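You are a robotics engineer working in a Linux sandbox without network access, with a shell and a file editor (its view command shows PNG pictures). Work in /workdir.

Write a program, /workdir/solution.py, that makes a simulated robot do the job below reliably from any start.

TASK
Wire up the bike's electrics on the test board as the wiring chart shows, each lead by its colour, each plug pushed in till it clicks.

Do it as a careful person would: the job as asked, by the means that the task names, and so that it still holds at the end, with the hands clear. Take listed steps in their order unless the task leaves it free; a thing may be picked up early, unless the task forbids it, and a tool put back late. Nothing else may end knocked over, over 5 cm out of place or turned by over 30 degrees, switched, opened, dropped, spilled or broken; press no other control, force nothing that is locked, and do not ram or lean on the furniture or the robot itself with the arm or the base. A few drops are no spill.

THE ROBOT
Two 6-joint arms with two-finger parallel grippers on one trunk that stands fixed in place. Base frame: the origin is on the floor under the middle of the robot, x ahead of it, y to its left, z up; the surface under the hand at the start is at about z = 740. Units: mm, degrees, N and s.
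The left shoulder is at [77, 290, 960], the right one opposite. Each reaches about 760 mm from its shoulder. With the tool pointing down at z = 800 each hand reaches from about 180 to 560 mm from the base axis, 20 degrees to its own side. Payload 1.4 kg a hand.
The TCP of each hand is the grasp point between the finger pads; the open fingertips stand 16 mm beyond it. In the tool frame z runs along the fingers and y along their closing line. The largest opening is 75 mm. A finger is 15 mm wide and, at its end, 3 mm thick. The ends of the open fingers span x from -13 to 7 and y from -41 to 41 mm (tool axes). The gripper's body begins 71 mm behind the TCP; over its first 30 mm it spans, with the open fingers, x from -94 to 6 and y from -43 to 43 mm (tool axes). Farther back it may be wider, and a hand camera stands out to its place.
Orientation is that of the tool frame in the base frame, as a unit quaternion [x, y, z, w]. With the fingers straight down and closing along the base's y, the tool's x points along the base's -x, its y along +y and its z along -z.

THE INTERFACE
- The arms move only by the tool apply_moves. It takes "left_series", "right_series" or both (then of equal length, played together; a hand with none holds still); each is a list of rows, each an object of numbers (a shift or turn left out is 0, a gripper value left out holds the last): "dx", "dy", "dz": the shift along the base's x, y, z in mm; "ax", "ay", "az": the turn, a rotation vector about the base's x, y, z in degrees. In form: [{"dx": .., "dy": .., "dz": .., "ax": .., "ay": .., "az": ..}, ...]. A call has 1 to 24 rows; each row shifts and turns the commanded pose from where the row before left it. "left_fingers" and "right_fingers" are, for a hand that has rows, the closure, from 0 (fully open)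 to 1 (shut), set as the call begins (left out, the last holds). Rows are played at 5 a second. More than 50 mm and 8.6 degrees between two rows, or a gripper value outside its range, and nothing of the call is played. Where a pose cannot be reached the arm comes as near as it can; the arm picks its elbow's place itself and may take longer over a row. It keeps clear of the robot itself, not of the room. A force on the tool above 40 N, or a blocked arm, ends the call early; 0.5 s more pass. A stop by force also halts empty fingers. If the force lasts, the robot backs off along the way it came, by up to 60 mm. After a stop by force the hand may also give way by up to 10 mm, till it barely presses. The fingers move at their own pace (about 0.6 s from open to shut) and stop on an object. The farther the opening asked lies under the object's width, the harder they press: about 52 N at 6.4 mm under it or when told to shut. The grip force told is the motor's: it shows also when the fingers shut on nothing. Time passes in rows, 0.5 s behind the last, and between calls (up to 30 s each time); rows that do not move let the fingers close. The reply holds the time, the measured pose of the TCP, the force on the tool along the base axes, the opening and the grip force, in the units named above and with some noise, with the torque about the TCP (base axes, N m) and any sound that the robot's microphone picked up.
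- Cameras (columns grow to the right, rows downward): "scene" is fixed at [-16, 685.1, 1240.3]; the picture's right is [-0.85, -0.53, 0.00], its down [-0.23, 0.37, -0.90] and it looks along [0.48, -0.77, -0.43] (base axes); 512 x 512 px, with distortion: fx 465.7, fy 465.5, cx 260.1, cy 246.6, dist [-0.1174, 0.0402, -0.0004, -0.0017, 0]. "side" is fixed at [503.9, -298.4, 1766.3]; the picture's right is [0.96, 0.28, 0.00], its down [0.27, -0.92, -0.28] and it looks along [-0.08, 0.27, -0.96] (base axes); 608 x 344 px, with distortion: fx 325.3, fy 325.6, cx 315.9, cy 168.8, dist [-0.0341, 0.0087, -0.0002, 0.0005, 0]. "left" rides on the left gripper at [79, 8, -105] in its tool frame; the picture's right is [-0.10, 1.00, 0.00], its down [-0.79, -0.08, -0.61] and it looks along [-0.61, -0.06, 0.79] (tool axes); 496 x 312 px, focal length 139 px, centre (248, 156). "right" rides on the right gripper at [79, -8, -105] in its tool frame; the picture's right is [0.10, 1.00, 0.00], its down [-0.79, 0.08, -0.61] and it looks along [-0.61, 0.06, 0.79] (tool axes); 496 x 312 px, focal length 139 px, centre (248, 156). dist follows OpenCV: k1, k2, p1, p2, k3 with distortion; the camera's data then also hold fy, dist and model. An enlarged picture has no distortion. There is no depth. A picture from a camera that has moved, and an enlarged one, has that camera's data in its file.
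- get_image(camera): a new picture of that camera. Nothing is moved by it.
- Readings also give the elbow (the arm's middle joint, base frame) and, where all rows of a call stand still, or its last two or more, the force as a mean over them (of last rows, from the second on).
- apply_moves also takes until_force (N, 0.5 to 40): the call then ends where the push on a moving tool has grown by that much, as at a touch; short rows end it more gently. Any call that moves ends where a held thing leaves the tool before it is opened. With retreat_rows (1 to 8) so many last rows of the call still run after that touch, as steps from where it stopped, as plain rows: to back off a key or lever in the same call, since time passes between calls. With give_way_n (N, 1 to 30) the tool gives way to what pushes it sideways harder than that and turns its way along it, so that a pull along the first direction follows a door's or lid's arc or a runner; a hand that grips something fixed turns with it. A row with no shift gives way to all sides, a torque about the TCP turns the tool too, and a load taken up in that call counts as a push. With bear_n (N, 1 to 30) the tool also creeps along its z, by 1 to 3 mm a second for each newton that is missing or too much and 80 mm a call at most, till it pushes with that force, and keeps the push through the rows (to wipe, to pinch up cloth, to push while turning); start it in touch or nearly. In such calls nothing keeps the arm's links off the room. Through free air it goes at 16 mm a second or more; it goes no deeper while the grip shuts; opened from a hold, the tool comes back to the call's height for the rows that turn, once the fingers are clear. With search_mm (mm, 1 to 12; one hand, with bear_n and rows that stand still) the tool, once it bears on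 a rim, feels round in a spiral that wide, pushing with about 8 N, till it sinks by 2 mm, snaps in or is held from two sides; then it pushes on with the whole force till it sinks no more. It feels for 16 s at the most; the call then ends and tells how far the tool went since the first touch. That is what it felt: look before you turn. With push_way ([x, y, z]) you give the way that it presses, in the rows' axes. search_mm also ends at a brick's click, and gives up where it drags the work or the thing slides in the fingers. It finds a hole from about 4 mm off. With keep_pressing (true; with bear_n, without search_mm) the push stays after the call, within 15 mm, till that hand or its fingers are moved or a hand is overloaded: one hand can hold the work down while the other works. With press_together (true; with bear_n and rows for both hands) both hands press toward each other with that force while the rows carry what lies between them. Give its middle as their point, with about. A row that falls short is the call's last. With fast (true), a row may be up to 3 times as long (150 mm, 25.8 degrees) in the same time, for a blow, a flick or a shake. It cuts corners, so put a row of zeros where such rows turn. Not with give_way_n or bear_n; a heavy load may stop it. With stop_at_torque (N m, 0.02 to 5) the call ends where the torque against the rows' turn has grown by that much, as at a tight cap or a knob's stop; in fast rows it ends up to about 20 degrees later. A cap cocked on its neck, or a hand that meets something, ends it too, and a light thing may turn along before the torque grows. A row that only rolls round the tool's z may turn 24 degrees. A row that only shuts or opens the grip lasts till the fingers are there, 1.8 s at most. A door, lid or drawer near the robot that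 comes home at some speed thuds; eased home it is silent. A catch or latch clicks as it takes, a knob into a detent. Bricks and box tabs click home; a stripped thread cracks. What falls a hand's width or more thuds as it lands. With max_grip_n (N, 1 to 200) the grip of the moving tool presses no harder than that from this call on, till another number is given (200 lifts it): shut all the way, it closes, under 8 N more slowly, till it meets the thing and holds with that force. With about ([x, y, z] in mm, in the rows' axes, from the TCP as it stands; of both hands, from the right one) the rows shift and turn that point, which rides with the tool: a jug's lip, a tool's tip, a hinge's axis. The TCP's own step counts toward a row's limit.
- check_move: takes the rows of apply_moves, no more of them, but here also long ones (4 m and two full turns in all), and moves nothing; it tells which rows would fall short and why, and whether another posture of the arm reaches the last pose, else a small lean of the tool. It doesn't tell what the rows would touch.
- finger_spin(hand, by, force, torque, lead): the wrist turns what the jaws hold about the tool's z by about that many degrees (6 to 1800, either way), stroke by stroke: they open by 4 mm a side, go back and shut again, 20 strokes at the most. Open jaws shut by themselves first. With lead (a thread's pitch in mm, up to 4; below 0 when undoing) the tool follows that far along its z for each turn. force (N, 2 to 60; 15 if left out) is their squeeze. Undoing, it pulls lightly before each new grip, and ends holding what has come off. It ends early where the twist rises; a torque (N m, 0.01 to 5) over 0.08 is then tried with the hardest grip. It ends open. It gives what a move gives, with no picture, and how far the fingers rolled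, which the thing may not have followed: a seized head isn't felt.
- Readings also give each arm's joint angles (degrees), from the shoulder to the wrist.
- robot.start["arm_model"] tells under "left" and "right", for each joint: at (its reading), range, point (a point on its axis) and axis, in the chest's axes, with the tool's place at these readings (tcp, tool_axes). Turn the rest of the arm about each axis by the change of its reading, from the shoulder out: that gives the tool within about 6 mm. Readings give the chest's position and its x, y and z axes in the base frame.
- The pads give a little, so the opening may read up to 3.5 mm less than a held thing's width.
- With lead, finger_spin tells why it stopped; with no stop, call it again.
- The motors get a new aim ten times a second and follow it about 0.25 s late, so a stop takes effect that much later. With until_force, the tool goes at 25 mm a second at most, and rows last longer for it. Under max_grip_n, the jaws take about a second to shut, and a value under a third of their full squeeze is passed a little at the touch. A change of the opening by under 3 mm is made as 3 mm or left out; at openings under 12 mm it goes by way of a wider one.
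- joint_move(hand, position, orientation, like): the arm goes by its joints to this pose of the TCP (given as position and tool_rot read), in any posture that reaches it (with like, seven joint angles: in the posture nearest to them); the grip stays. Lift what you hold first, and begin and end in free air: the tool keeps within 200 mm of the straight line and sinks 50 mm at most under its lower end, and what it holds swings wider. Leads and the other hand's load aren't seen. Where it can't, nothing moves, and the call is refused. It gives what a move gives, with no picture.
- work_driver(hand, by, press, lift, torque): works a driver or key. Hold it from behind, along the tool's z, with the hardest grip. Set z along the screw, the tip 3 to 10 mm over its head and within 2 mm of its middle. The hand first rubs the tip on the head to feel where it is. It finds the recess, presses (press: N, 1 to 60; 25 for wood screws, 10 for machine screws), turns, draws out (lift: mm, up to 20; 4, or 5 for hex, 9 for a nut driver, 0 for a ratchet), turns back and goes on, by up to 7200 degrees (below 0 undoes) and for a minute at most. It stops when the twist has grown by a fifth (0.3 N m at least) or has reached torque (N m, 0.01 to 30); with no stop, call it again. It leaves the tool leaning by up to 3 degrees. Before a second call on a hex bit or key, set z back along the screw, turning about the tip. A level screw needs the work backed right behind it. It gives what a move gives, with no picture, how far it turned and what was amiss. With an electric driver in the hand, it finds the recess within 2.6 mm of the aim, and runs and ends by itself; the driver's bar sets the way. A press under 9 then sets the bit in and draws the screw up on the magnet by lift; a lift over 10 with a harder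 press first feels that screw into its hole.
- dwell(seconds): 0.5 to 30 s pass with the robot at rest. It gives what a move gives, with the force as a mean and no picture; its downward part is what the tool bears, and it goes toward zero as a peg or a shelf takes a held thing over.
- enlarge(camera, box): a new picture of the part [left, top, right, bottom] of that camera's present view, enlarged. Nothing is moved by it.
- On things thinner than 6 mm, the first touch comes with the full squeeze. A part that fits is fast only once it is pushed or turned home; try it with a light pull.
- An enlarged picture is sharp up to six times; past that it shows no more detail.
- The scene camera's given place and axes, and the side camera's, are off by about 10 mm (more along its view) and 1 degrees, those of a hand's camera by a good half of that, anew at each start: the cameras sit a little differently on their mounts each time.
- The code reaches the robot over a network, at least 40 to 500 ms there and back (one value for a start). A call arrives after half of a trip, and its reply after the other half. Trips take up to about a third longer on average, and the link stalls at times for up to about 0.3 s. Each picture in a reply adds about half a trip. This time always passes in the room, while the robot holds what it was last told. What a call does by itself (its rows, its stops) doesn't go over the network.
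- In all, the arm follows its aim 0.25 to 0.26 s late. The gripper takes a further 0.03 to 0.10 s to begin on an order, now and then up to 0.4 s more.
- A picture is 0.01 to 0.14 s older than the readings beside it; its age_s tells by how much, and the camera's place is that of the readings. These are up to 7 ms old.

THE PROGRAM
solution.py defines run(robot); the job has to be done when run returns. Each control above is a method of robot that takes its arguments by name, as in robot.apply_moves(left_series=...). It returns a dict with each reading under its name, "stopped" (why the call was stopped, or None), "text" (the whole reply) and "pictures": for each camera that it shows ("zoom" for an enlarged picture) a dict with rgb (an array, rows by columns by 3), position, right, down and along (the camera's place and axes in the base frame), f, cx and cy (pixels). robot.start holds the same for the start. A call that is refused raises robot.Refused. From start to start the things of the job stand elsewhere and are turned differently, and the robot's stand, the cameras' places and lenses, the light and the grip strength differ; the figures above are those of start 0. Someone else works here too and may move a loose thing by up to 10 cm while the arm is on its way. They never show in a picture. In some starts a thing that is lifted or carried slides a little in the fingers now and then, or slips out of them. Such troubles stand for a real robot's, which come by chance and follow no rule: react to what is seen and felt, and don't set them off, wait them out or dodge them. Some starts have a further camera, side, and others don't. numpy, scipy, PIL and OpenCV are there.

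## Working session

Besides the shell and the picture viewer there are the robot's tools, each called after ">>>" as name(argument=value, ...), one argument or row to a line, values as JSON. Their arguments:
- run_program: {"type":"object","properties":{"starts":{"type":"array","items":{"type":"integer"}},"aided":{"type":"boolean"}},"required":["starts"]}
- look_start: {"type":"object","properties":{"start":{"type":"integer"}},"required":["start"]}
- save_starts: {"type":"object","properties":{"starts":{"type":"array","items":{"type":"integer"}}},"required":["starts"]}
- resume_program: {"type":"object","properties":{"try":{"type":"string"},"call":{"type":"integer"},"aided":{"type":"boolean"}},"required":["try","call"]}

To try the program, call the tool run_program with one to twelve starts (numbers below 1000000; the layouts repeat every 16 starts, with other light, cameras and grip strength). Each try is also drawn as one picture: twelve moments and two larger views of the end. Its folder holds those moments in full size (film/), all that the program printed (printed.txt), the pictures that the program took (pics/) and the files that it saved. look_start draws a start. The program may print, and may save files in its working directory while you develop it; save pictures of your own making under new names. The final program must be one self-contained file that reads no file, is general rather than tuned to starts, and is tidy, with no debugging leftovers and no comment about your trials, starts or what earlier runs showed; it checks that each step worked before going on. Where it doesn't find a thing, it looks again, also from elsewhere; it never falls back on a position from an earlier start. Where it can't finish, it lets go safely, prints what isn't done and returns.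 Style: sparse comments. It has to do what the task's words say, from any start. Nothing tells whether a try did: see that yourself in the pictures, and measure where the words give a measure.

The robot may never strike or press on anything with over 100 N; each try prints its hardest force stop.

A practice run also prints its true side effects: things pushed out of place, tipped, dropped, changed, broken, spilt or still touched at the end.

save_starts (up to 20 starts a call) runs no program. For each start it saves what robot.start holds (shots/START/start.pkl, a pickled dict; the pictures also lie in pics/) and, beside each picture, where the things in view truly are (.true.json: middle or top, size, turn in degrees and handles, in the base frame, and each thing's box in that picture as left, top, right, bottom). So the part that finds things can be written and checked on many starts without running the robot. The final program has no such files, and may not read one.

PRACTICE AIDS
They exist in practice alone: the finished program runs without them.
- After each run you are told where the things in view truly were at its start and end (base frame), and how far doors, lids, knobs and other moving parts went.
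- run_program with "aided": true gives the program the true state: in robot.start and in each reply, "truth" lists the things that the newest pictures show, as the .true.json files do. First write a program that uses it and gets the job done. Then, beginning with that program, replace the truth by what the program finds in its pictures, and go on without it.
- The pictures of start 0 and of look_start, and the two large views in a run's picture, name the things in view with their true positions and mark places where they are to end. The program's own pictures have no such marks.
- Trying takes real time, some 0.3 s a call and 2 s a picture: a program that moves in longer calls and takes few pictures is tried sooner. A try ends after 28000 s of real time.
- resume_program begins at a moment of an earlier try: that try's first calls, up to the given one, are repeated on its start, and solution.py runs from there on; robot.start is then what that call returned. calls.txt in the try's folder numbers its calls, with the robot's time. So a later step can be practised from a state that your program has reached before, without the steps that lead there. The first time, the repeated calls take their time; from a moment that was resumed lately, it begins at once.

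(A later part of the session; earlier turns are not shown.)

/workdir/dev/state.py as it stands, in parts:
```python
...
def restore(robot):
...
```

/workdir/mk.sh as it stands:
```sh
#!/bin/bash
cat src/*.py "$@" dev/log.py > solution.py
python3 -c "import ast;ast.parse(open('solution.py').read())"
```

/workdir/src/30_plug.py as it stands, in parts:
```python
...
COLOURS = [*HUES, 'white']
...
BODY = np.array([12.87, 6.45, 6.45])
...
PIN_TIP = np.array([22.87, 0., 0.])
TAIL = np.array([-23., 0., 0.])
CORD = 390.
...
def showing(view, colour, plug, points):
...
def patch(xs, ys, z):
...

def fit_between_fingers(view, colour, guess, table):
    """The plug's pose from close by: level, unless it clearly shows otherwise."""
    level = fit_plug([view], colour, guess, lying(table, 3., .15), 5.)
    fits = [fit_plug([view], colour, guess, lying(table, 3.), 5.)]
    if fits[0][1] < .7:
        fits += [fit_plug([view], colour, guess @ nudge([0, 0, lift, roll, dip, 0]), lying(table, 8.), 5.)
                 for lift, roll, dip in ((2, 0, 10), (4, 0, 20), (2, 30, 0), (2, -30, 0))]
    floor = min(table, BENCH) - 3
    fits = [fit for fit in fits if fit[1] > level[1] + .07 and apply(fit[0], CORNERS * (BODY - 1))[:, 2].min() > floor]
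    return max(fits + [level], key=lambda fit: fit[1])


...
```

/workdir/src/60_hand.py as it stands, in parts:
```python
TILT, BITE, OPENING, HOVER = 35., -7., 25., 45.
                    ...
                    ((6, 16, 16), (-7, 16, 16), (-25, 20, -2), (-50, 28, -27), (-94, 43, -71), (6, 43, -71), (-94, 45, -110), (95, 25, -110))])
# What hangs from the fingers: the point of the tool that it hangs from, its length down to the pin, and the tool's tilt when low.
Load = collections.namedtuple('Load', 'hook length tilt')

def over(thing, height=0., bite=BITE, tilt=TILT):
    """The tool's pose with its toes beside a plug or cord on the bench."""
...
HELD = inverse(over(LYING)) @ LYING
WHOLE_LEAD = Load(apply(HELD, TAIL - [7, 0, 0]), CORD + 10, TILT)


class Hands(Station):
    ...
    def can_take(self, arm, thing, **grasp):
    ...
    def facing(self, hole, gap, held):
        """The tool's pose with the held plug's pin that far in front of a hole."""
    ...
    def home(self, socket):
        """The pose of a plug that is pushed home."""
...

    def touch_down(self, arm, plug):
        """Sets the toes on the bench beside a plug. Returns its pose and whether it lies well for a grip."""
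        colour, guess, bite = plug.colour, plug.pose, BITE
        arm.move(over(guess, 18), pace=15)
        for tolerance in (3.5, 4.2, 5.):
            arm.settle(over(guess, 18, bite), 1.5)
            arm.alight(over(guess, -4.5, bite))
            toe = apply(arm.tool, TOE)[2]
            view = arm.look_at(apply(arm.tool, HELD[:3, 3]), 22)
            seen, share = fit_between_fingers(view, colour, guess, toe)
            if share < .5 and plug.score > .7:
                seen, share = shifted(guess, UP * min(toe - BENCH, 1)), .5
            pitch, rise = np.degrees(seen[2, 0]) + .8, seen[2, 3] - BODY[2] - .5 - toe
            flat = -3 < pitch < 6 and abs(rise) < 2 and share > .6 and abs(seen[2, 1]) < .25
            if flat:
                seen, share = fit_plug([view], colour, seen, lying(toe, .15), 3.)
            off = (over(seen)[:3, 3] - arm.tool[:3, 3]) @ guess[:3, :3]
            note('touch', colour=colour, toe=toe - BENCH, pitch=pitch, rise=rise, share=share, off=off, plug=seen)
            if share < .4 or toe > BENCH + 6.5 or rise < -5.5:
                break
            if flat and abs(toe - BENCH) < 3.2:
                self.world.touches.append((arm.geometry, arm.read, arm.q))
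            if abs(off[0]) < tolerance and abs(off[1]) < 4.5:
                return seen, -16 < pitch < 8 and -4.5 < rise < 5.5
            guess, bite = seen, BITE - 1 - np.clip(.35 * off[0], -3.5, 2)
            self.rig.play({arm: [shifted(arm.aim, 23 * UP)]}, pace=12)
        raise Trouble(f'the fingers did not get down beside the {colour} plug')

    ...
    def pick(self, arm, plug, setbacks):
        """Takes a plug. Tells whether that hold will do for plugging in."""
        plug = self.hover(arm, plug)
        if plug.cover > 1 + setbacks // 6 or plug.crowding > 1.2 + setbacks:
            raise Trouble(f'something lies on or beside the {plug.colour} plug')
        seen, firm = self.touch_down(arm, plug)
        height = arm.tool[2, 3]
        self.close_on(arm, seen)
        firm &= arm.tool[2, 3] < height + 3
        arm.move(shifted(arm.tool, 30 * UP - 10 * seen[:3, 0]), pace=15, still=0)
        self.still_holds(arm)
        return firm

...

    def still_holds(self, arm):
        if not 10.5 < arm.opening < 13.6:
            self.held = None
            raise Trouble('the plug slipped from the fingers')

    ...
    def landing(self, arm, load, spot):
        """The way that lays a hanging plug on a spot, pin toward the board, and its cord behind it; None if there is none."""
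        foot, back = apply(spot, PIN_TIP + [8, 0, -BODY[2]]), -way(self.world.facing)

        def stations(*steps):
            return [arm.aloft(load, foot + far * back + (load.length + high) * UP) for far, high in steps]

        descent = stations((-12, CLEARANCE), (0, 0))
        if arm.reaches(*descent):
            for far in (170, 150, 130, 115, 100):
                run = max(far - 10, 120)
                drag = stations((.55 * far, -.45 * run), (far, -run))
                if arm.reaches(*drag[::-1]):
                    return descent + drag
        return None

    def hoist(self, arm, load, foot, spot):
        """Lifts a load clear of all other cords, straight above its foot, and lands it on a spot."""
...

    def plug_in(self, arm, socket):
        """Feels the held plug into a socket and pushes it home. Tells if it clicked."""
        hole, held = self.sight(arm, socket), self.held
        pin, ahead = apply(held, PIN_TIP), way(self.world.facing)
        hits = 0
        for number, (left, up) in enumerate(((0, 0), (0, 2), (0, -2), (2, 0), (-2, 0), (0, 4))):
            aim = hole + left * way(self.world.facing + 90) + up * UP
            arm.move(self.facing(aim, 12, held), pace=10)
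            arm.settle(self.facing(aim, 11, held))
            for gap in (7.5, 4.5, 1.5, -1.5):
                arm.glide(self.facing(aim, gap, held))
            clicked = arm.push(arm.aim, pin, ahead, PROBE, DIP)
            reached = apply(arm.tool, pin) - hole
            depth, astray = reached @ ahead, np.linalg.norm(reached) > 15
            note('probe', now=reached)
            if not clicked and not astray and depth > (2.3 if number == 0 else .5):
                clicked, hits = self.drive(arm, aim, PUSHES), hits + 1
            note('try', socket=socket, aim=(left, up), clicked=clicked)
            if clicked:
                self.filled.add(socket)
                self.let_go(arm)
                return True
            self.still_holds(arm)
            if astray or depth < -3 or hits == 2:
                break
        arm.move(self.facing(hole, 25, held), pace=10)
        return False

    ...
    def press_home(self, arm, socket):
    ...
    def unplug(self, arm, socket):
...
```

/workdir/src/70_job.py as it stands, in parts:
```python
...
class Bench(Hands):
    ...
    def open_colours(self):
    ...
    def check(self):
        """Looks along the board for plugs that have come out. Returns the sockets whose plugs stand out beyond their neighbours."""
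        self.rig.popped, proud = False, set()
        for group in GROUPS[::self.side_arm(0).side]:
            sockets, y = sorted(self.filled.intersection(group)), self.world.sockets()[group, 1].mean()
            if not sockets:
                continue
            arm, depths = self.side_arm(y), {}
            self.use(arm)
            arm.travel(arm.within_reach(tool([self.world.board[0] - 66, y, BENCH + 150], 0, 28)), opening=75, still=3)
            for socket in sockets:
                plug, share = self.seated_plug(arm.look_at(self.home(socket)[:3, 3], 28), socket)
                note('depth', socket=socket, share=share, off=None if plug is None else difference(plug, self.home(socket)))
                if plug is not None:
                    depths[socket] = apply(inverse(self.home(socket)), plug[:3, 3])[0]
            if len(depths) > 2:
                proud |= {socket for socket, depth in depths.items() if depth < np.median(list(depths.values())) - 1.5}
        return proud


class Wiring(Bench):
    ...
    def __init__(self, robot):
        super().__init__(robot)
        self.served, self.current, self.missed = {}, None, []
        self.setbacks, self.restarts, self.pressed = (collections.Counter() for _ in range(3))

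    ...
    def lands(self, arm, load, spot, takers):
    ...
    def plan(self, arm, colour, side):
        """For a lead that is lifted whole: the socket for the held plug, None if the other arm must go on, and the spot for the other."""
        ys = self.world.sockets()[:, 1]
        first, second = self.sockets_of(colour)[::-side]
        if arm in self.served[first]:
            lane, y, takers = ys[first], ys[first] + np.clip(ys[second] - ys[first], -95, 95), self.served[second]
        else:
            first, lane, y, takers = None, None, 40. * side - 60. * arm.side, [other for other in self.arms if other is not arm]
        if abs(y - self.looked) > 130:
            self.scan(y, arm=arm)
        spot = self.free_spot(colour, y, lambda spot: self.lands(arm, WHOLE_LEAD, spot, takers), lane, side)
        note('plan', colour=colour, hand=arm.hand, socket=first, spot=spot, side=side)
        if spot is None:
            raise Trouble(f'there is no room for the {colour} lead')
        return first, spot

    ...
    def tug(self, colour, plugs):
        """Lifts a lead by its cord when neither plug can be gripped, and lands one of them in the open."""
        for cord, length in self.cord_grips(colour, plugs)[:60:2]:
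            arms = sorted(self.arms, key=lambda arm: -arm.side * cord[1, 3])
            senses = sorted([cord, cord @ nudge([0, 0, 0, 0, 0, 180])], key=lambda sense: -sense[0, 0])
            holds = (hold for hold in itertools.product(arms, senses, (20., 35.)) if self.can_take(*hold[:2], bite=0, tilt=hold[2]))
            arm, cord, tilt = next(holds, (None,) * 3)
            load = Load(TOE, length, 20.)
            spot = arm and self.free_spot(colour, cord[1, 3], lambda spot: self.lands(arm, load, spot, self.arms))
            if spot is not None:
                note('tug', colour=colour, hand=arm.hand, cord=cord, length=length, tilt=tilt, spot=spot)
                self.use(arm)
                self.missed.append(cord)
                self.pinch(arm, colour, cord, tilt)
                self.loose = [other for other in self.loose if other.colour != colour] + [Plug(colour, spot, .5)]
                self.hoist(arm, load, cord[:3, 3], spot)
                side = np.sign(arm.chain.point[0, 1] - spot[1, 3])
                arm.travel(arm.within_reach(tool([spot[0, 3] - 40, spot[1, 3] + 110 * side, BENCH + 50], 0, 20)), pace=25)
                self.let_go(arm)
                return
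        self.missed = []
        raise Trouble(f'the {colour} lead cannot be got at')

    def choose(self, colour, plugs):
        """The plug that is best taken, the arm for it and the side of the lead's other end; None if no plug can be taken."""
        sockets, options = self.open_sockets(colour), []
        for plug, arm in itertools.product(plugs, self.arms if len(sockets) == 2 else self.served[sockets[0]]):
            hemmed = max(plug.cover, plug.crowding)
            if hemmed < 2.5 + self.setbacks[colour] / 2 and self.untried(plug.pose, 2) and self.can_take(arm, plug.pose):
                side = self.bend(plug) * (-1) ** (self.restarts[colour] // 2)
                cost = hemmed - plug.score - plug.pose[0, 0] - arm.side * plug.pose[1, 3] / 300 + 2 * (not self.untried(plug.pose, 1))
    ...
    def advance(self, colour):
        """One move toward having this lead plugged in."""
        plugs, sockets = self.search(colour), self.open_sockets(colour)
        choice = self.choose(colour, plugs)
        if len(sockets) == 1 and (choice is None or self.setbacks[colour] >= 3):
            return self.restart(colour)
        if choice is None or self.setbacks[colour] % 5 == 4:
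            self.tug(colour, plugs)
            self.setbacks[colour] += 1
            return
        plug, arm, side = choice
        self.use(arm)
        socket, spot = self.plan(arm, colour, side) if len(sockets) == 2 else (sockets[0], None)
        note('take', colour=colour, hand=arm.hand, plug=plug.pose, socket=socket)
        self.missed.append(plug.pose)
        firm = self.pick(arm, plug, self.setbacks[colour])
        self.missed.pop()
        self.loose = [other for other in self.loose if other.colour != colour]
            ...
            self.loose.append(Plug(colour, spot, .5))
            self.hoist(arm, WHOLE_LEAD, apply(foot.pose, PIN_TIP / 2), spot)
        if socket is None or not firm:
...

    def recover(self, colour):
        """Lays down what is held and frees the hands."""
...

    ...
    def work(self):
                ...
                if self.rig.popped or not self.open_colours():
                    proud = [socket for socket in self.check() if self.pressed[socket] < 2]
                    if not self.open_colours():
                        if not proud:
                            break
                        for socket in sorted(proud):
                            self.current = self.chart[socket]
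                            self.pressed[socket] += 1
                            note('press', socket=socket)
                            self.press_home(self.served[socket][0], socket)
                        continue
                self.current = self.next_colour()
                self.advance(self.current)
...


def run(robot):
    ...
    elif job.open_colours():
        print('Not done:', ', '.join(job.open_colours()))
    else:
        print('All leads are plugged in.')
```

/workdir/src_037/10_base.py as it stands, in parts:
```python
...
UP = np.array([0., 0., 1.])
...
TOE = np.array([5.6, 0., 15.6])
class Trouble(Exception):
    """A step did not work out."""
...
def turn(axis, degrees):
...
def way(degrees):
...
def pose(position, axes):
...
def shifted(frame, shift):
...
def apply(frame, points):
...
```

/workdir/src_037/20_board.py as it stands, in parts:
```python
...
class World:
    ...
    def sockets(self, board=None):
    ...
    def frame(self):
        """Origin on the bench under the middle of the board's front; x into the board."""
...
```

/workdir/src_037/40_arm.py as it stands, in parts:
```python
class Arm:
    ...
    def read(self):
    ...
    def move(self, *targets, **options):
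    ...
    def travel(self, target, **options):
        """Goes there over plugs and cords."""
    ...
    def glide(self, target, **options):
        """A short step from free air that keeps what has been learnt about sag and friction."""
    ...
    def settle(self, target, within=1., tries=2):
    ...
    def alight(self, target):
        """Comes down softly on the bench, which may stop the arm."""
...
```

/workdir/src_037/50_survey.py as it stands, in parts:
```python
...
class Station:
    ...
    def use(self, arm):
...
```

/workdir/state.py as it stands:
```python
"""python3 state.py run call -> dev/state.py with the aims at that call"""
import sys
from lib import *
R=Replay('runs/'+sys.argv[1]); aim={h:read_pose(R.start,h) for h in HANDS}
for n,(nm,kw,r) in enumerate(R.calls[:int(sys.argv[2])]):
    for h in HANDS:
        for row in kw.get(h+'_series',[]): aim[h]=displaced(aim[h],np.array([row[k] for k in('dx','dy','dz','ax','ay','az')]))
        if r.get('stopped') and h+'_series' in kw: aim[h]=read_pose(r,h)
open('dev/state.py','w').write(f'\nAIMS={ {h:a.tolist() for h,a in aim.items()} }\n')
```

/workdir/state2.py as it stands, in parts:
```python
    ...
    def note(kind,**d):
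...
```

View /workdir/v/a.png

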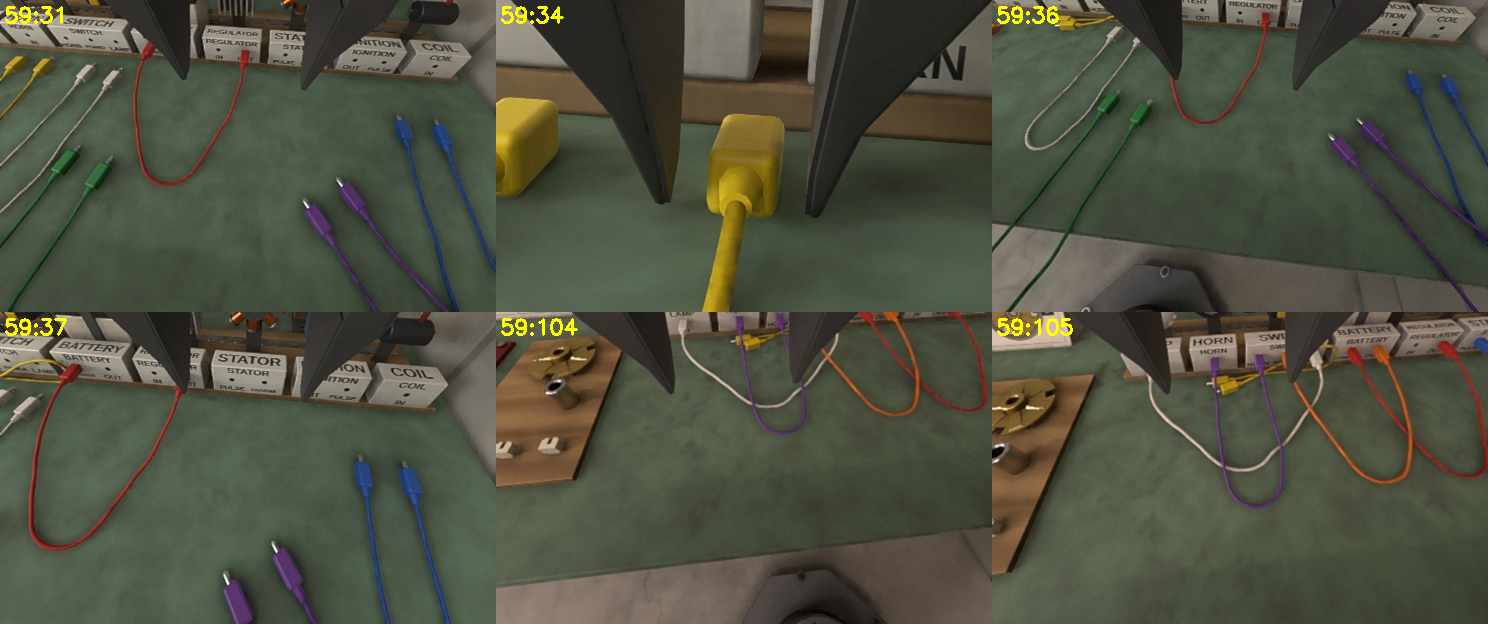

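```bash
cd /workdir && cp -r src src_038 && cat dev/state.py state2.py | head -70
```

```text
import pickle as _p, base64 as _b, zlib as _z
STATES=_p.loads(_z.decompress(_b.b64decode(b'eJzdmgdYU8nagAERwYI0Fa8uytWrIAuCuoiAzlHUUESRpuuiJEAg1IQUEAFBpWqkmFgQC83CUmzgAqITxY4iZRF1LRQLyO6CDbFd/yRnTghS3b17n/3v8Xk8JzPzzXzzlTlnXiZSfme7qYz4CufrkDB38xvC66bwmTuUxaYw2XzR4zAWm85gUD34y7mybD5JBl3cUX5UT7Yrg87yZnvTA/hrRT0wm2aLLhJG8RRfJCzxUIrw2ktFzdl0up8rk84WNwdkN9vqF9kfSaAd75MEaTx2qc/G9yRoh1dRucPFcp50pjtVLASvpYh77BICxSloDFVx22CmN0s0EjOQg4sQKpMgf0MDKV8jlASy8Acqd7RYxIvpzXAN9vZg0/gkzF7c316umqSKQWUiDbqmj4/lQ/cOYE+mBHj5UVm4CeaPx9XDdJEJJKNjjgL04DRSbGgS5kyYyfyp+IGYLtXPjR6M90cmpBnuyLY8RXEJlavM9PaifekChh7eTOCMIcHErO7tu/kA9vCBRF/CPVTuCFxQygl3kRNgzWx8OIjEqVw1vHEPL4AoZHyYRXiBT3hBBZfp1Q3qXXVSfiCcTgzX0xGLucjI03o4wgkpjTm+Q85yjkGOWMwSV0nmLOUJF9ShgL4P9cwbgQJP2Z1GZbEnd/MERBqSIiXjbv+MOh+Ot6esx5UVm6eH/YkHarcY7tGue3WPdlQqV4nC9Hf1p3tQ/cQJLS8KMfGTHIWNglaraGVr9CRh0HIuJLrodEgH7TkNkZeERhvtovPmQqJ00DYLf7voUrlDmULDU4mZCNwikSw1rUtDgTPR49rIfvQWl2KS0an1vfXg3GtbT0yq7VpCB2I0oZYMUYwQWmLLCTmmAH8QEL4XVzuQieopeLB013CAarISCizGOmQshqZUNecokqYQQcpcji8A4urgKiS9bhmq9nURP3wpvQXFsecrXHMqV56y3lsSUz2jQpKm4pB7NJXtkPDKlgRaX8d+LJ6SOVBMdaseQHqgaqIUStrZDy2VzQyYiVd7EGtEqOJeOc6/lkrHswLLz9sDz5x4/KJyh7DdGegd1ICMR/FDxrP+HqWpknjpk846KHmJ0LX1g40SL5GAe/YMQ6dZFFyNgBVBrnfycqXeUEgfcTUktCRKu+xL5QizQrSCiBKNpo+vSMmt0VpF9sIVqUeWOc0SFrwpE6ZbpzinhDEehx4Ws8WDUGkz/975RTP5MrMEvWeWPVEa+CvuoO66DVDtwkLvN3oa0oBhIJU6zHok7TwNJV63zGKXojV8BYakfclSnRPfLwLnycSkicyiLewzqYB0UsEno6JsZU15JNA8nqpXU0b5qqQaQHqgaqJU0g7+cG/l+Iphrng0e50/e0h1Xz0JLm1X2F5UckUqXGnWUtlEW4Z/SujimSRwJt6X1igEaMu/zB/IKNddd2CCEgmiQXCFiNKu/EFDD6gQh8Md4s7gCN/09WHznIuukbmKDG93NocpTN7ubzFFyWuXOzaA488IMXB1pzOpBv4cP7Y3hcmkhPC5I12ZVHd6AIvN5Liz+Tw+d6i4JZ87LMADb8Lj28hE8y1k3fixfHu+jo2szZBoPi2cO9SDHcKgikTkPE348XF47RCurDl/+fLl1p+Fl/g/Gxk23y3eAl/l232xm6JAC3PD70HJGF9YTSwJtDBahGg02ibpseKF0j9VyTyUUyoBRikzNHf+3AZi1tSUNmmEQ7G0vAc9OKAfYdxLLeBXwbwp1qGn4JGQK7qmO5oAPjTFjx7g1Y/0OEu7j5qsJrDBOGfBqh9OwIYRvOzNK1vwoWU9hV9kFHwd5cq5rxf+ouOeEv4KEf5yj8R/DaV4UV1ZQq8dEH1RaBVxhzC93HoZVfRvSCyfFtPdrLStfRtVph18eRfpJr3QSsXCAGZy8MRwc60WiJcH9mA9ZD89Lf54QzFUf7nwlmdtG9C3mNjaaLxmcB5qHysycgtoj77meP5oAcgnNWzQyB+sh2Y+mKqwaWcTUMyduMbD7BiY5jA0c4cp7iFa5lf658j2FY/MPNbQjvTtm/yBLC/MUQUqk0lnit+nPTvSjhZ1skhRVkYmiXJdp/22mkCt0tbhTUolVDnRKJdj+xE0Pph83m9GOhCce+XA89wBDQwcUx9vyoXrrRWHKDtpYs2208m5dzphpDmvM42pLcjfDDuPJtSBGRH3F6x8x4TGczUuGHjUw+sl0Xu1KprBzJ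hvl2xyfgFq6eHPH6vKYuHTDD8U6jyFQV5Za6631YO7B2zdZo+ogMHlw2aX1sti47TXpa767gF89sM/xs6ZPBpTygxaU3itGCTuH4sZTxCAurDaa77rcgG9Y/WKg2qp8Oa9sAOFuafBWMVFS6xaC2Dhm2n7ZMffAnmH1KI3POfD2I1tbRWPTkG93LvszZtiYKr/XGyTGRkGef6U27GpDPdVf4ZKa8kr239KXbD7SPa/m0dUgLC1qjY28Q+ARnbF0UNHciDZ5oeMR6e2w9UXKHkKeWmgMXK4XnXqJCwpc+Opg53HoGL089wpl6YKTpr6BZlmFcHTzW63vUfuA3mTDxpYDS+BddvsE5RuNcOEzRlTGpxewOyTS47X3voMVH+RM98fdx3EZlznvb9zB8hOqncfXXUd3C03PviusRxMjI+7RT7cBt62hgYuC5HD3gTdKKl7dgWcByqBNtyLwM8n8MgE+RRwwrR2LS9uLziUqrPTxO0EGLXSkXE/IhXuneLleohcBWjFIx6rZOyHCrrlsQzvFDhWZetNFZc0WBC3d3zA5lxorX0j/+GaM2JDCb/Zg2nebGrv0TUkWipEBW74q4mM7hgF693U3aTaKXjrNHSvJ2P4uEMo3v69jypvIx8j7iFyoya2KkO/Daq36EGPhpNg+aIRVbPNygE1suTm4x8DsR0VuaWLQQFw3mJcZfSkDSTzE56MGZMMrDlmyoycIOzTtN1x6h+vw/Ossg2VbWkgPltZ39aiDYZyFr8etyARk+n3wlOwP/0sLl58HXSrBbptPyeXqX0I3rsxatKZh43AtuKYATU4Avvp/av0ndlZ8HbyyHf0zjZwM8/A8ZBOApi7cR8jcjFToLXx3GjsUSM8mTDl7HbvOKh9v9Fbrq4FrmdvM/fnxg1KP6EH3egUpkcfq5rIEaRj0J5VEIlpblXJqXo1Cft8prYiZe4DfE2Up1H9ehPumuUENyuP0vHPITHuijXDRm7b0ggjmQ9dR7LHCIjyz+KrDXypJ2ovKSf6E+Ts+D05wmBQs+QOdaeJcJkO7RlXgcFhMvyofKkHOr49FlYOYVI9ugq4CiFUPz96MB+Vy7v5caRLh3oxqdQASTn6yRa28PT28xNKJAptoZTElQ+m+PnxaRuEGyN3ih+FKfxYoeVbKH7eQNumIhsm4McIjSZUh8L0FcoIgzpOuF+SD6D4C/tUNjSa6ypmfd+ZGhka8zmSbZNo2yLXnf/RhvZP/xhRaMO1MgRtwRLxnWrv9M+ub/KEMGAv9E+8JxCOAeqJti0D0D8J9Ot6iPrL6N8StDvBDGZ3xwIkzIFgTRL65Exs/pcQG9Qe9M91HhIKILrZ8REnAb3TP2Yy+mR3J7Y/iRmILPZK/wje2pPAAru+6R9BtiTeIKBs3/SPsLkUioj6K+mfGdIMm4p07XKEUyR6cHxFOIKHHswiUbz2pH9rL+MGFTAIOMMbPRj61zVuggzqvD/6B0yNG1snWuh/sbEjSv8S+rcE4QjMAGFAqaB9j3sNc5oj9pbQVltRyRIyms7/Iv2zP4zSJ/Bpd3g8qGpJ1vp3oHb0+1L8jmWMSiXrJHO1lDSHYIeSxcRXWjWWObHKEtVeCniKfyX9e3Lt9/IPYwpJ4Bm9etLLx4lfR//6lx6omiiFknb+4dAyonwHHu7MOpbmRztLEpiNw7jB0z8GAfIl1rFGIdAv/ZOACDRydzzRtTrOloaDhJZEaR/0z8dJ+FmPL0oXEOWbunU+I7NuuPSiFIHoumO7sGJ+oPSihKcn1WcV3s/fOMt8yF0qDoQBHRCeFTD1egXs/VevrUGkjlGOzMQwl0bkVsR7kEgmpo3U2MEo8QTkUgKwO0tRQo4N6txdhZg3ziKFM/TummEPw35BAh9UDHOlV08mgV/FDI7xdSSwf+mBqonSrnYz8FcIHrpuROiyeoSuDxOfIZFcPmwifJlJyI/uCAxi1vhXBtUnqMsqXUiQ3VRasyY6jgTdpJJKUtqVVCzppOpHsy4k2JA3vVHffy2NI/pKDR4M+BkcZxLPRsELR0MsB/wePAg05HNYaABhB2emjx5ReLgY1GUy5g+vawOUWU6GM7ItwEB0iJBXPmeYMkOzBYjAjqxtARwv76ysf3IQgIjooAjb3HhlTxOYYbqjPMLyGIy0hOHfmPxBRpQuIngrf/1TjIh2chDuIbTfK1Juni8mvit5CMTwdDBojuiA4TqsYvzKEkjwUzHTrGMOSOcI+UuJRsH62i1Ar2P3A15sIaCrbRFcT/8K+1eL+O3WJqCyel7B1aB8kH57TpvJkj9o/8PymqKv8T/J6Gh3B4JzF6/ssNF+oyHw2PBcZda5WvDvysvOugdfgsPTTt+ssjoCdmevWfbPn/KAESPjvXf4AVh8yVp5Ye07eLQmZV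WZ4VPQ9PzT3uEp70H02bvJKyddghaxZg/rN1SAA1an56zwvA/g1GsNE+ifQAxz0uyd1U9BifbqkJibZeCRPD/s/uTXUL+Q/jpgxX1wW6ci1KapFL6c1Jz5z3FDsKfFlwUfFx4Bss4Tj/tYymBWeTnmkxexYaXgyr9a12YBLW/jmXlGGcDK73bj59XJcET6zxMCoy8AgzGfj5KHb4NLzzTlHlp6E9QkVrotVqIDp8XLr3WQ0mD6y6hfsq+eAN6qSjcK6/bC0+/yhy7eVjQwnHtNPzs88vsxgnN5gkPTNF6Cm4d1n2m2fYCrVLWPrSwsgbLjhm2uHnUNbrj+UIb3YxZ02nQyVPfQW1CT9PKEYGcnTL4VHzLPeTpmMX/ByDTOBfi7TUdR6/ynMHbBgn84mN6DM+Lp27Lon6DGw6CojVVPIc1z9W/qKtVgffY4yxcLfwU3df3rkxTzwVxVL1Wn2gtg/9XHtcv05QTfdZyqstNphB1FFY+SnOQFncVz4JgVVWDR5vPnstTOgytUvU3Hs0vBt+GeZd5FF2Dew6fFpRtOAlI863CC/RH4/NiKD4/vVwPSLSv/cz9kQ5Y+b9Wv3xdCv4mLoXlpFgwq/uaX1DOpICphzvqr+3GKSaU9GxjL2VEx8T3SHb/buQ0Gyxl6dJdKwqWotDcDILmMayfcavTb4KyMXdqM2GygsUPfPnPcDbBn8/mUvUcDsQcqdzjtST8C6z1Gns9ft4Fr5SaynXQ/oDhaY73zFA52MV95qbniDeisxkg4BxKAWurmRSYmbdAIcylytv7zSC7oo8ao4eHP4UW7mddZTzNBnSl5pm1LA6Ad1MpUr4jAzJa9XvVc/wg44hGQwXvbBr51KXyne9MdLrXGPoXwOIIU8hCzH540wF30G2YWT3cDg6dTLEOjnsOjms8/rFozSCTnM0QYyX174P4YWs2Z55FYuKmClhXfUSCnWsrc8N1bsazP8F5FuyZ4y3BLzoGOFgmN44TcmPZjQSOUsVS5VumrKCDK+6Bxkai9pJzoL83DTfFfXL1BTdBHVajkfwnF+UwSjpXI99EW3nymiIyTb6FoWb7nyIN7kTh485mOfxrFCb+kdIWPUsjN2NTIyFCE3JzIYvX/AHIL1BHXkbDQXQTv2ScuGSRyA+uJA3fkvg7cAcmBO+LQF8A3vZ59I7eoL054Sdjb1yM3CerpA7kJzIkzMho9znmtIs7ZORL7dedctKtAUr0gt9WRSJqtjIR4E7sjtC9ckI72Ep7Err9/5NbjwB1BO7u+4HtBboQTJA9djftEbuhPsFLHHv8EcpOEYZ/IzQRphqnd6H5wQ+gIdbRJcyxGbZyJwzkmhCN6IrfVxIG7wBMEcpuI5twrcvvSNH9f5CYwX4RIgIZ42+8ibavhOBuQCtoc8We4UAqv+99Ebg7EsUKWc29MbYBqIlYwtiIahcGQqma1o9JQAgsx8WzFq4O0UOdhaaidr7EUD+iSDiUO3F3Dpb8OucGHotT/8Ey4aZ+5JdR6iunXEYH+pQeolpQCSTtPLdHptny82pc4wRY3I8Xw3KjfSKDts4Fl8xGtAZFbIEEDQvnIB1ancL/2i9yclu1xVejgS0bG1XBGB4GI0UkA6YPPkdCSKCVBiZbdkNs6OcQsTIi4UMP3sr0uSj/la2xosBSGOQNVmTjiZ+58yHJ/e+TmLTd45EYsqEyzXpFb/9XEi1EQmI0czgiUyiG2C5L2tEM6dkNuQQfQ3088LAiqLY3c2OicrMATkTsp5MaUGzRyu7dbfKyFBH6bEMhJ0N71dQnWv/RA1USppF23w3cSSAxY2PKso+edpJFbqFx35BZOhG8gYTVPgvpb4389pPpEyPWC3CSnWKVBdVepJPmQDgNq1oXc7jnrHerQcvqPIzfxbLbQcOQjG4afl2MOBvkckxMTF52N3GJfpWKQ6nQwJ+9OG1goAmBnYgZGbkgeP03VAszP2u/STiiE7Km7PydtHAzyQR0038197+LfBKLDKk99/yYbPnk5qZru+keRT6ye3Eirkv8CckPai+3v4I3b3cVLIP7N+Qr74wfgupCb0oQD63TLGYO2/7oSq5Fyei0gwqeUzdMsAGEvj9v57v0K+4tAJwxvAsvmxi8kPzkOKhffaX9t/UeRJ415fPLFfX85crObmu2b8G6cYPvOpo8nTtwGqxm7I87uGYbpTYlqCXy1E/rM5l46QzsENnQGb9HZvQiWLx3p5vV2IrYkds3+0rAx2Klnr7c6TDESNJfsmKj3UwZ89EF79duEclDPa80mW1yFo1v11X6ueQ/8X3gkOeZGgcxhhgvGKf0MEz51xnM3vYYT2PtDa69eBY13Lm62m1oNniu4OjptUcdIhnf15Mxvg+KVoH6XcgnMmR837d2P+yAsvr9YTi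cLCHgLyvw6ToP8t9b3j847AzXG8jqiXp8Fa5paEwOnZcBj45pKPOlVQHD9tr7Odh6AUz98ehebCx7VpN/ifzoFbrGvO+x248BhhgfLFjckD4zcYo6qzRxmoSqgDUt2OPrbr6AqJzO/Qy0XJO88rFCslQAz83OfHqfxYdE/uJ+ZvBT4Tt3D5HVIM9h0JjFd/RtNQaW7/zz2t+qCVs1wauPFnbA1dTrPxLkAOr76Nlltaw54vHTPkuaa9zBs/pP2aN8o+Iynbm+8rBmMjJ2VMcr/CZhNjRmrlXQP3KYFxmaOuAiDJrRd/r3+MaCoFwwnk99CXtE6ZZkTnfDC1CVLksiXgcp5tXd6MQKQOsz+Re6iE0AnaVLhgk+p0Kyg06A2tQzoym5+8/lDGayu3aJYplwJwiyoig9tDwDOpG9s91kcgGayIZ0rNH6E56b51cazeHA/PWgMg3Jp8MhNBkEzFTf8jpEHg9wmIykMSZHJg0RuxitfqZ9q+B1GJNg+SLBMBtprVVtPllaC9G3yaXGOTCzNsFaN9XkHeOZuVhXz7zYwtlrRhvoNA5z/9v7S+skcTPn4Zq26kkr4sjqM4XJ6E/jlduelusbfYUGM1f5a9z+P3J6lt1cqBbXAT7mLbpZdzgCnGVcv6HzfBCznVrxf7hWBlW09vfC9/T4QZDUnPuh9G4g0l7UzKt8Dry6Y8CHqhb/go9m8B2PWNsHbj7PSJ1V6wIYPlrYvQlpgRPijrA/p/xnkdtlMgdrKi8R2y9bJz3RyFLiERp9N2PVmcMjtcXHBuOX1Xcht5mwaK6ymEcr8Uy5XdcYL+KVCX6qI2kvKif7I02mvqLP/nyC3PWkKc3LK+0JuoyTIbZ6p8Sw+h2Pwf+GdfQ4=')))
def restore(robot):
    s=STATES[min(STATES,key=lambda t:abs(t-robot.start['t']))]; now=robot.start; robot.start=s['start']
    job=Wiring(robot); robot.start=job.rig.reading=now
    for a,e,w,m,p in zip(job.arms,s['errors'],s['white'],s['aim'],s['parked']):
        a.geometry.errors,a.geometry.white,a.aim=e,w,m
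        if p: job.parked.add(a)
    job.world.board,job.held,job.chart,job.filled,job.rig.wall=s['board'],s['held'],s['chart'],s['filled'],s['wall']
    return job
"""python3 state2.py RUN:CALL ... -> dev/state.py: what the job knows at these calls, keyed by the robot's time"""
import sys,pickle,base64,zlib
import lib, numpy as np
S={}
for spec in sys.argv[1:]:
    run,call=spec.split(':')
    src=open(f'runs/{run}/solution.py').read(); dev=src[src.index('def run(robot):'):]; src=src[:src.index('import pickle as _pickle')]
    R=lib.Replay('runs/'+run,int(call)); ns={}
    def note(kind,**d):
        if 'HOOK' in ns: ns['HOOK'](kind,d)
    ns['note']=note; ns['ROBOT']=R; ns['FORCE_TUG']=lambda *a:False; exec(src,ns)
    job=ns['Wiring'](R)
    try: job.work()
    except lib.Replay.End: pass
    st={k:v for k,v in R.start.items() if k not in('pictures','truth','text')}
    st['pictures']={h:{**R.start['pictures'][h],'rgb':np.ones((1,1,3))} for h in lib.HANDS}
    S[round(R.calls[int(call)-1][2].get('t',0),1)]=dict(start=st,errors=[a.geometry.errors for a in job.arms],white=[a.geometry.white for a in job.arms],aim=[a.aim for a in job.arms],board=job.world.board,held=job.held,chart=job.chart,filled=job.filled,wall=job.rig.wall,parked=[a in job.parked for a in job.arms],name=spec)
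    print(spec,R.n,list(S)[-1])
open('dev/state.py','w').write(f'''
import pickle as _p, base64 as _b, zlib as _z
STATES=_p.loads(_z.decompress(_b.b64decode({base64.b64encode(zlib.compress(pickle.dumps(S)))!r})))
def restore(robot):
    s=STATES[min(STATES,key=lambda t:abs(t-robot.start['t']))]; now=robot.start; robot.start=s['start']
    job=Wiring(robot); robot.start=job.rig.reading=now
    for a,e,w,m,p in zip(job.arms,s['errors'],s['white'],s['aim'],s['parked']):
        a.geometry.errors,a.geometry.white,a.aim=e,w,m
        if p: job.parked.add(a)
    job.world.board,job.held,job.chart,job.filled,job.rig.wall=s['board'],s['held'],s['chart'],s['filled'],s['wall']
    return job
''')
```

```bash
cd /workdir && python3 - <<'EOF'
import re
def sub(f,a,b,n=1):
    s=open(f).read(); assert s.count(a)>=1,(f,a); assert n==0 or s.count(a)==n,(f,a,s.count(a)); open(f,'w').write(s.replace(a,b))
P,H,J='src/30_plug.py','src/60_hand.py','src/70_job.py'
sub(P,'''def fit_between_fingers(''','''def caught(view, colour):
    """How much of another cord runs between the open fingers; above 1 it is too much."""
    rows = [patch([TOE[0]], np.arange(.5 - view.opening / 2, view.opening / 2, .5), z) for z in np.linspace(0, TOE[2], 5)]
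    return max(min(showing(view, other, view.tool, row).sum() for row in rows) for other in COLOURS if other != colour) / 2.6


def fit_between_fingers(''')
sub(H,'''# What hangs from the fingers: the point of the tool that it hangs from, its length down to the pin, and the tool's tilt when low.
Load = collections.namedtuple('Load', 'hook length tilt')''','''# What hangs from the fingers: the point of the tool that it hangs from, its length down to the pin, the tool's tilt when low,
# and how far to the left of the hand its end comes to lie.
Load = collections.namedtuple('Load', 'hook length tilt drift')''')
sub(H,'''WHOLE_LEAD = Load(apply(HELD, TAIL - [7, 0, 0]), CORD + 10, TILT)
''','''

def whole_lead(arm, side):
    return Load(apply(HELD, TAIL - [7, 0, 0]), CORD + 10, TILT, 10 - 10 * side + 8 * arm.side)
''')
sub(H,"apply(spot, PIN_TIP + [8, 0, -BODY[2]])","apply(spot, PIN_TIP + [8, -load.drift, -BODY[2]])")
sub(H,"def touch_down(self, arm, plug):","def touch_down(self, arm, plug, setbacks):")
sub(H,"self.touch_down(arm, plug)","self.touch_down(arm, plug, setbacks)")
sub(H,'''            if abs(off[0]) < tolerance and abs(off[1]) < 4.5:
''','''            if abs(off[0]) < tolerance and abs(off[1]) < 4.5:
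                if caught(view, colour) > 1 + setbacks // 6:
                    raise Trouble(f'another cord lies between the fingers and the {colour} plug')
''')
sub(H,'''    def still_holds(self, arm):''','''    def rake(self, arm, place):
        """Draws whatever lies in front of a place away from the board with the fingertips."""
        arm.travel(over(place, HOVER + 15, 0), opening=8, still=2)
        arm.move(over(place, 16, 0), pace=12)
        arm.settle(over(place, 16, 0), 1.5)
        arm.alight(over(place, 1, 0))
        arm.glide(shifted(arm.tool, -70 * place[:3, 0]), pace=6)
        arm.move(shifted(arm.tool, 50 * UP), pace=12, still=0)

    def still_holds(self, arm):''')
sub(H,'''    def plug_in(self, arm, socket):
        """Feels the held plug into a socket and pushes it home. Tells if it clicked."""''','''    def plug_in(self, arm, socket, from_above=False):
        """Feels the held plug into a socket and pushes it home. Tells if it clicked."""''')
sub(H,'''        hits = 0
''','''        hits = 0
        if from_above:
            arm.move(self.facing(hole + 22 * UP, 40, held), self.facing(hole + 22 * UP, 8, held), self.facing(hole, 8, held), pace=8)
''')
sub(J,"self.lands(arm, WHOLE_LEAD, spot, takers)","self.lands(arm, whole_lead(arm, side), spot, takers)")
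sub(J,'''        socket, spot = self.plan(arm, colour, side) if len(sockets) == 2 else (sockets[0], None)''','''        socket, spot = self.plan(arm, colour, side) if len(sockets) == 2 else (sockets[0], None)''')
sub(J,"self.hoist(arm, WHOLE_LEAD, apply","self.hoist(arm, whole_lead(arm, side), apply")
sub(J,"Load(TOE, length, 20.)","Load(TOE, length, 20., 0.)")
sub(J,'''        self.missed = []
        raise Trouble(f'the {colour} lead cannot be got at')''','''        self.missed = []
        ahead = way(self.world.facing)
        for plug, arm in itertools.product(plugs, self.arms):
            gap = (self.world.frame()[:3, 3] - plug.pose[:3, 3]) @ ahead
            place = pose(plug.pose[:3, 3] + min(gap - 20, 22) * ahead, turn('z', self.world.facing))
            if 25 < gap < 80 and self.can_take(arm, place, bite=0):
                note('rake', colour=colour, hand=arm.hand, place=place)
                self.use(arm)
                return self.rake(arm, place)
        raise Trouble(f'the {colour} lead cannot be got at')''')
sub(J,'''        self.rig.popped, proud = False, set()''','''        self.rig.popped, shortfalls = False, collections.defaultdict(list)''')
sub(J,'''            if len(depths) > 2:
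                proud |= {socket for socket, depth in depths.items() if depth < np.median(list(depths.values())) - 1.5}
        return proud''','''            for socket in depths if len(depths) > 2 else ():
                shortfalls[socket].append(np.median(list(depths.values())) - depths[socket])
        return sorted(socket for socket, short in shortfalls.items() if np.mean(short) > 1.5)''')
sub(J,'''        self.served, self.current, self.missed = {}, None, []''','''        self.served, self.current, self.missed, self.proud = {}, None, [], []''')
sub(J,'''                    proud = [socket for socket in self.check() if self.pressed[socket] < 2]
                    if not self.open_colours():
                        if not proud:
                            break
                        for socket in sorted(proud):
                            self.current = self.chart[socket]
                            self.pressed[socket] += 1
                            note('press', socket=socket)
                            self.press_home(self.served[socket][0], socket)
                        continue
''','''                    self.proud = self.check()
                    if not self.open_colours():
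                        due = [socket for socket in self.proud if self.pressed[socket] < 3]
                        if not due:
                            break
                        for socket in due:
                            self.reseat(socket)
                        continue
''')
sub(J,'''    def recover(self, colour):''','''    def reseat(self, socket):
        """Pushes a plug that stands out; if that was tried, plugs it in anew, over any cord that was pinched behind it."""
        arm, self.current = self.served[socket][0], self.chart[socket]
        self.pressed[socket] += 1
        note('press', socket=socket)
        if self.pressed[socket] == 1:
            return self.press_home(arm, socket)
        self.unplug(arm, socket)
        if not self.plug_in(arm, socket, from_above=True):
            raise Trouble(f'the {self.current} plug did not go in')

    def recover(self, colour):''')
sub(J,'''        print('Not done:', ', '.join(job.open_colours()))
''','''        print('Not done:', ', '.join(job.open_colours()))
    elif job.proud:
        print('Not pushed fully home:', ', '.join(job.chart[socket] for socket in job.proud))
''')
EOF
grep -n "WHOLE_LEAD" -r src t36.py; python3 state2.py 038_start56:654 038_start59:121 038_start59:490; sed -n 1,200p src/50_survey.py | grep -n "def use" -A22
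```

```text
21:    def use(self, arm):
22-        for other in self.arms:
23-            if other is not arm:
24-                self.park(other)
25-        self.parked.discard(arm)
26-
27-    def find_board(self):
28-        rows = {}
29-        for x, y, z, tilt in ((380, 170, 940, 45), (360, 130, 920, 40), (350, 200, 980, 45), (400, 150, 900, 50), (330, 140, 960, 35)):
30-            self.rig.mirrored(x, y, z, tilt)
31-            for arm in self.arms:
32-                if arm not in rows:
33-                    views = [arm.look([u, 30, u + 198, 154]) for u in (20, 149, 278)]
34-                    if match_row(views):
35-                        rows[arm] = views
36-            if len(rows) == 2:
37-                break
38-        else:
39-            raise Trouble('the row of sockets was not found')
40-        self.world.views += [view for views in rows.values() for view in views]
41-        self.world.fit()
42-        for arm, views in rows.items():
43-            beside = np.concatenate([self.world.sockets() + side * way(self.world.facing + 90) for side in (-9, 9)])Traceback (most recent call last):
  File "/workdir/state2.py", line 13, in <module>
    try: job.work()
         ~~~~~~~~^^
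  File "<string>", line 1659, in work
  File "<string>", line 1612, in advance
  File "<string>", line 1226, in hoist
  File "/workdir/state2.py", line 10, in note
    if 'HOOK' in ns: ns['HOOK'](kind,d)
                     ~~~~~~~~~~^^^^^^^^
  File "<string>", line 1691, in HOOK
NameError: name 'LOG' is not defined
```

```bash
cd /workdir && sed -i "s/ns\['note'\]=note;/ns['note']=note; ns['LOG']=[];/" state2.py && python3 state2.py 038_start56:654 038_start59:490 && cat > dev/x9.py <<'EOF'


CAP = 330
def run(robot):
    job = restore(robot)
    job.survey = lambda: job.chart
    job.work()
    print(job.open_colours(), job.proud)
EOF
./mk.sh dev/state.py dev/x9.py; sed -n '654,656p;490,491p' runs/038_start56/calls.txt | cut -c1-150; head -3 runs/038_start56/calls.txt | cut -c1-200
```

```text
038_start56:654 654 0
038_start59:490 490 0
490 738.8 s apply_moves
491 739.8 s apply_moves
654 968.0 s enlarge
655 969.8 s apply_moves
656 971.6 s apply_moves
1 2.8 s apply_moves
2 2.8 s enlarge
3 2.9 s enlarge
```

```bash
cd /workdir && sed -n '647,650p' runs/038_start56/calls.txt; sed -n '486,491p' runs/038_start59/calls.txt; python3 state2.py 038_start56:649 038_start59:489 && ./mk.sh dev/state.py dev/x9.py
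```

```text
647 964.8 s enlarge
648 964.9 s enlarge
649 967.2 s apply_moves
650 967.2 s enlarge
486 847.5 s apply_moves
487 849.3 s apply_moves
488 852.3 s apply_moves
489 854.7 s apply_moves
490 855.0 s enlarge
491 856.9 s apply_moves
038_start56:649 649 967.2
038_start59:489 489 854.7
```

>>> resume_program(
  try="038_start56",
  call=649,
  aided=true,
)

```text
start 56: the program ran to its end; ended at 1358 s after 330 calls; force stops 0; side effects: loom purple lead a is still touched; loom white lead is still touched; picture: runs/039_start56/film.png
truly, at the start (base frame, mm): white lead middle [309.0, 160.0, 742.0]; white plug middle [422.0, 151.0, 746.0], turned -107.0 degrees; white plug middle [409.0, 105.0, 746.0], turned -107.0 degrees; purple lead middle [296.0, -180.0, 744.0]; purple plug middle [403.0, -220.0, 746.0], turned -124.0 degrees; purple plug middle [374.0, -259.0, 746.0], turned -121.0 degrees; orange lead middle [283.0, 389.0, 742.0]; orange plug middle [395.0, 400.0, 746.0], turned -96.0 degrees; orange plug middle [390.0, 352.0, 746.0], turned -96.0 degrees; red lead middle [270.0, -152.0, 743.0]; red plug middle [361.0, -90.0, 746.0], turned -71.0 degrees; red plug middle [386.0, -137.0, 746.0], turned -75.0 degrees; yellow lead middle [299.0, 241.0, 742.0]; yellow plug middle [404.0, 283.0, 746.0], turned -81.0 degrees; yellow plug middle [412.0, 235.0, 746.0], turned -81.0 degrees; blue lead middle [305.0, -333.0, 742.0]
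truly, at the end (base frame, mm): white lead middle [456.0, 289.0, 782.0]; white plug middle [479.0, 134.0, 778.0], turned 89.0 degrees; white plug middle [479.0, 378.0, 778.0], turned -89.0 degrees; purple lead middle [344.0, 283.0, 756.0]; purple plug middle [470.0, 280.0, 780.0], turned 91.0 degrees; purple plug middle [425.0, 298.0, 746.0], turned 73.0 degrees; orange lead middle [375.0, 104.0, 759.0]; orange plug middle [479.0, 177.0, 778.0], turned -90.0 degrees; orange plug middle [479.0, 30.0, 779.0], turned -90.0 degrees; red lead middle [375.0, -3.0, 758.0]; red plug middle [479.0, 73.0, 778.0], turned -90.0 degrees; red plug middle [479.0, -78.0, 778.0], turned -90.0 degrees; yellow lead middle [375.0, -110.0, 757.0]; yellow plug middle [479.0, -35.0, 777.0], turned -90.0 degrees; yellow plug middle [479.0, -183.0, 778.0], turned -90.0 degrees; blue lead middle [375.0, -216.0, 758.0]
capped
```

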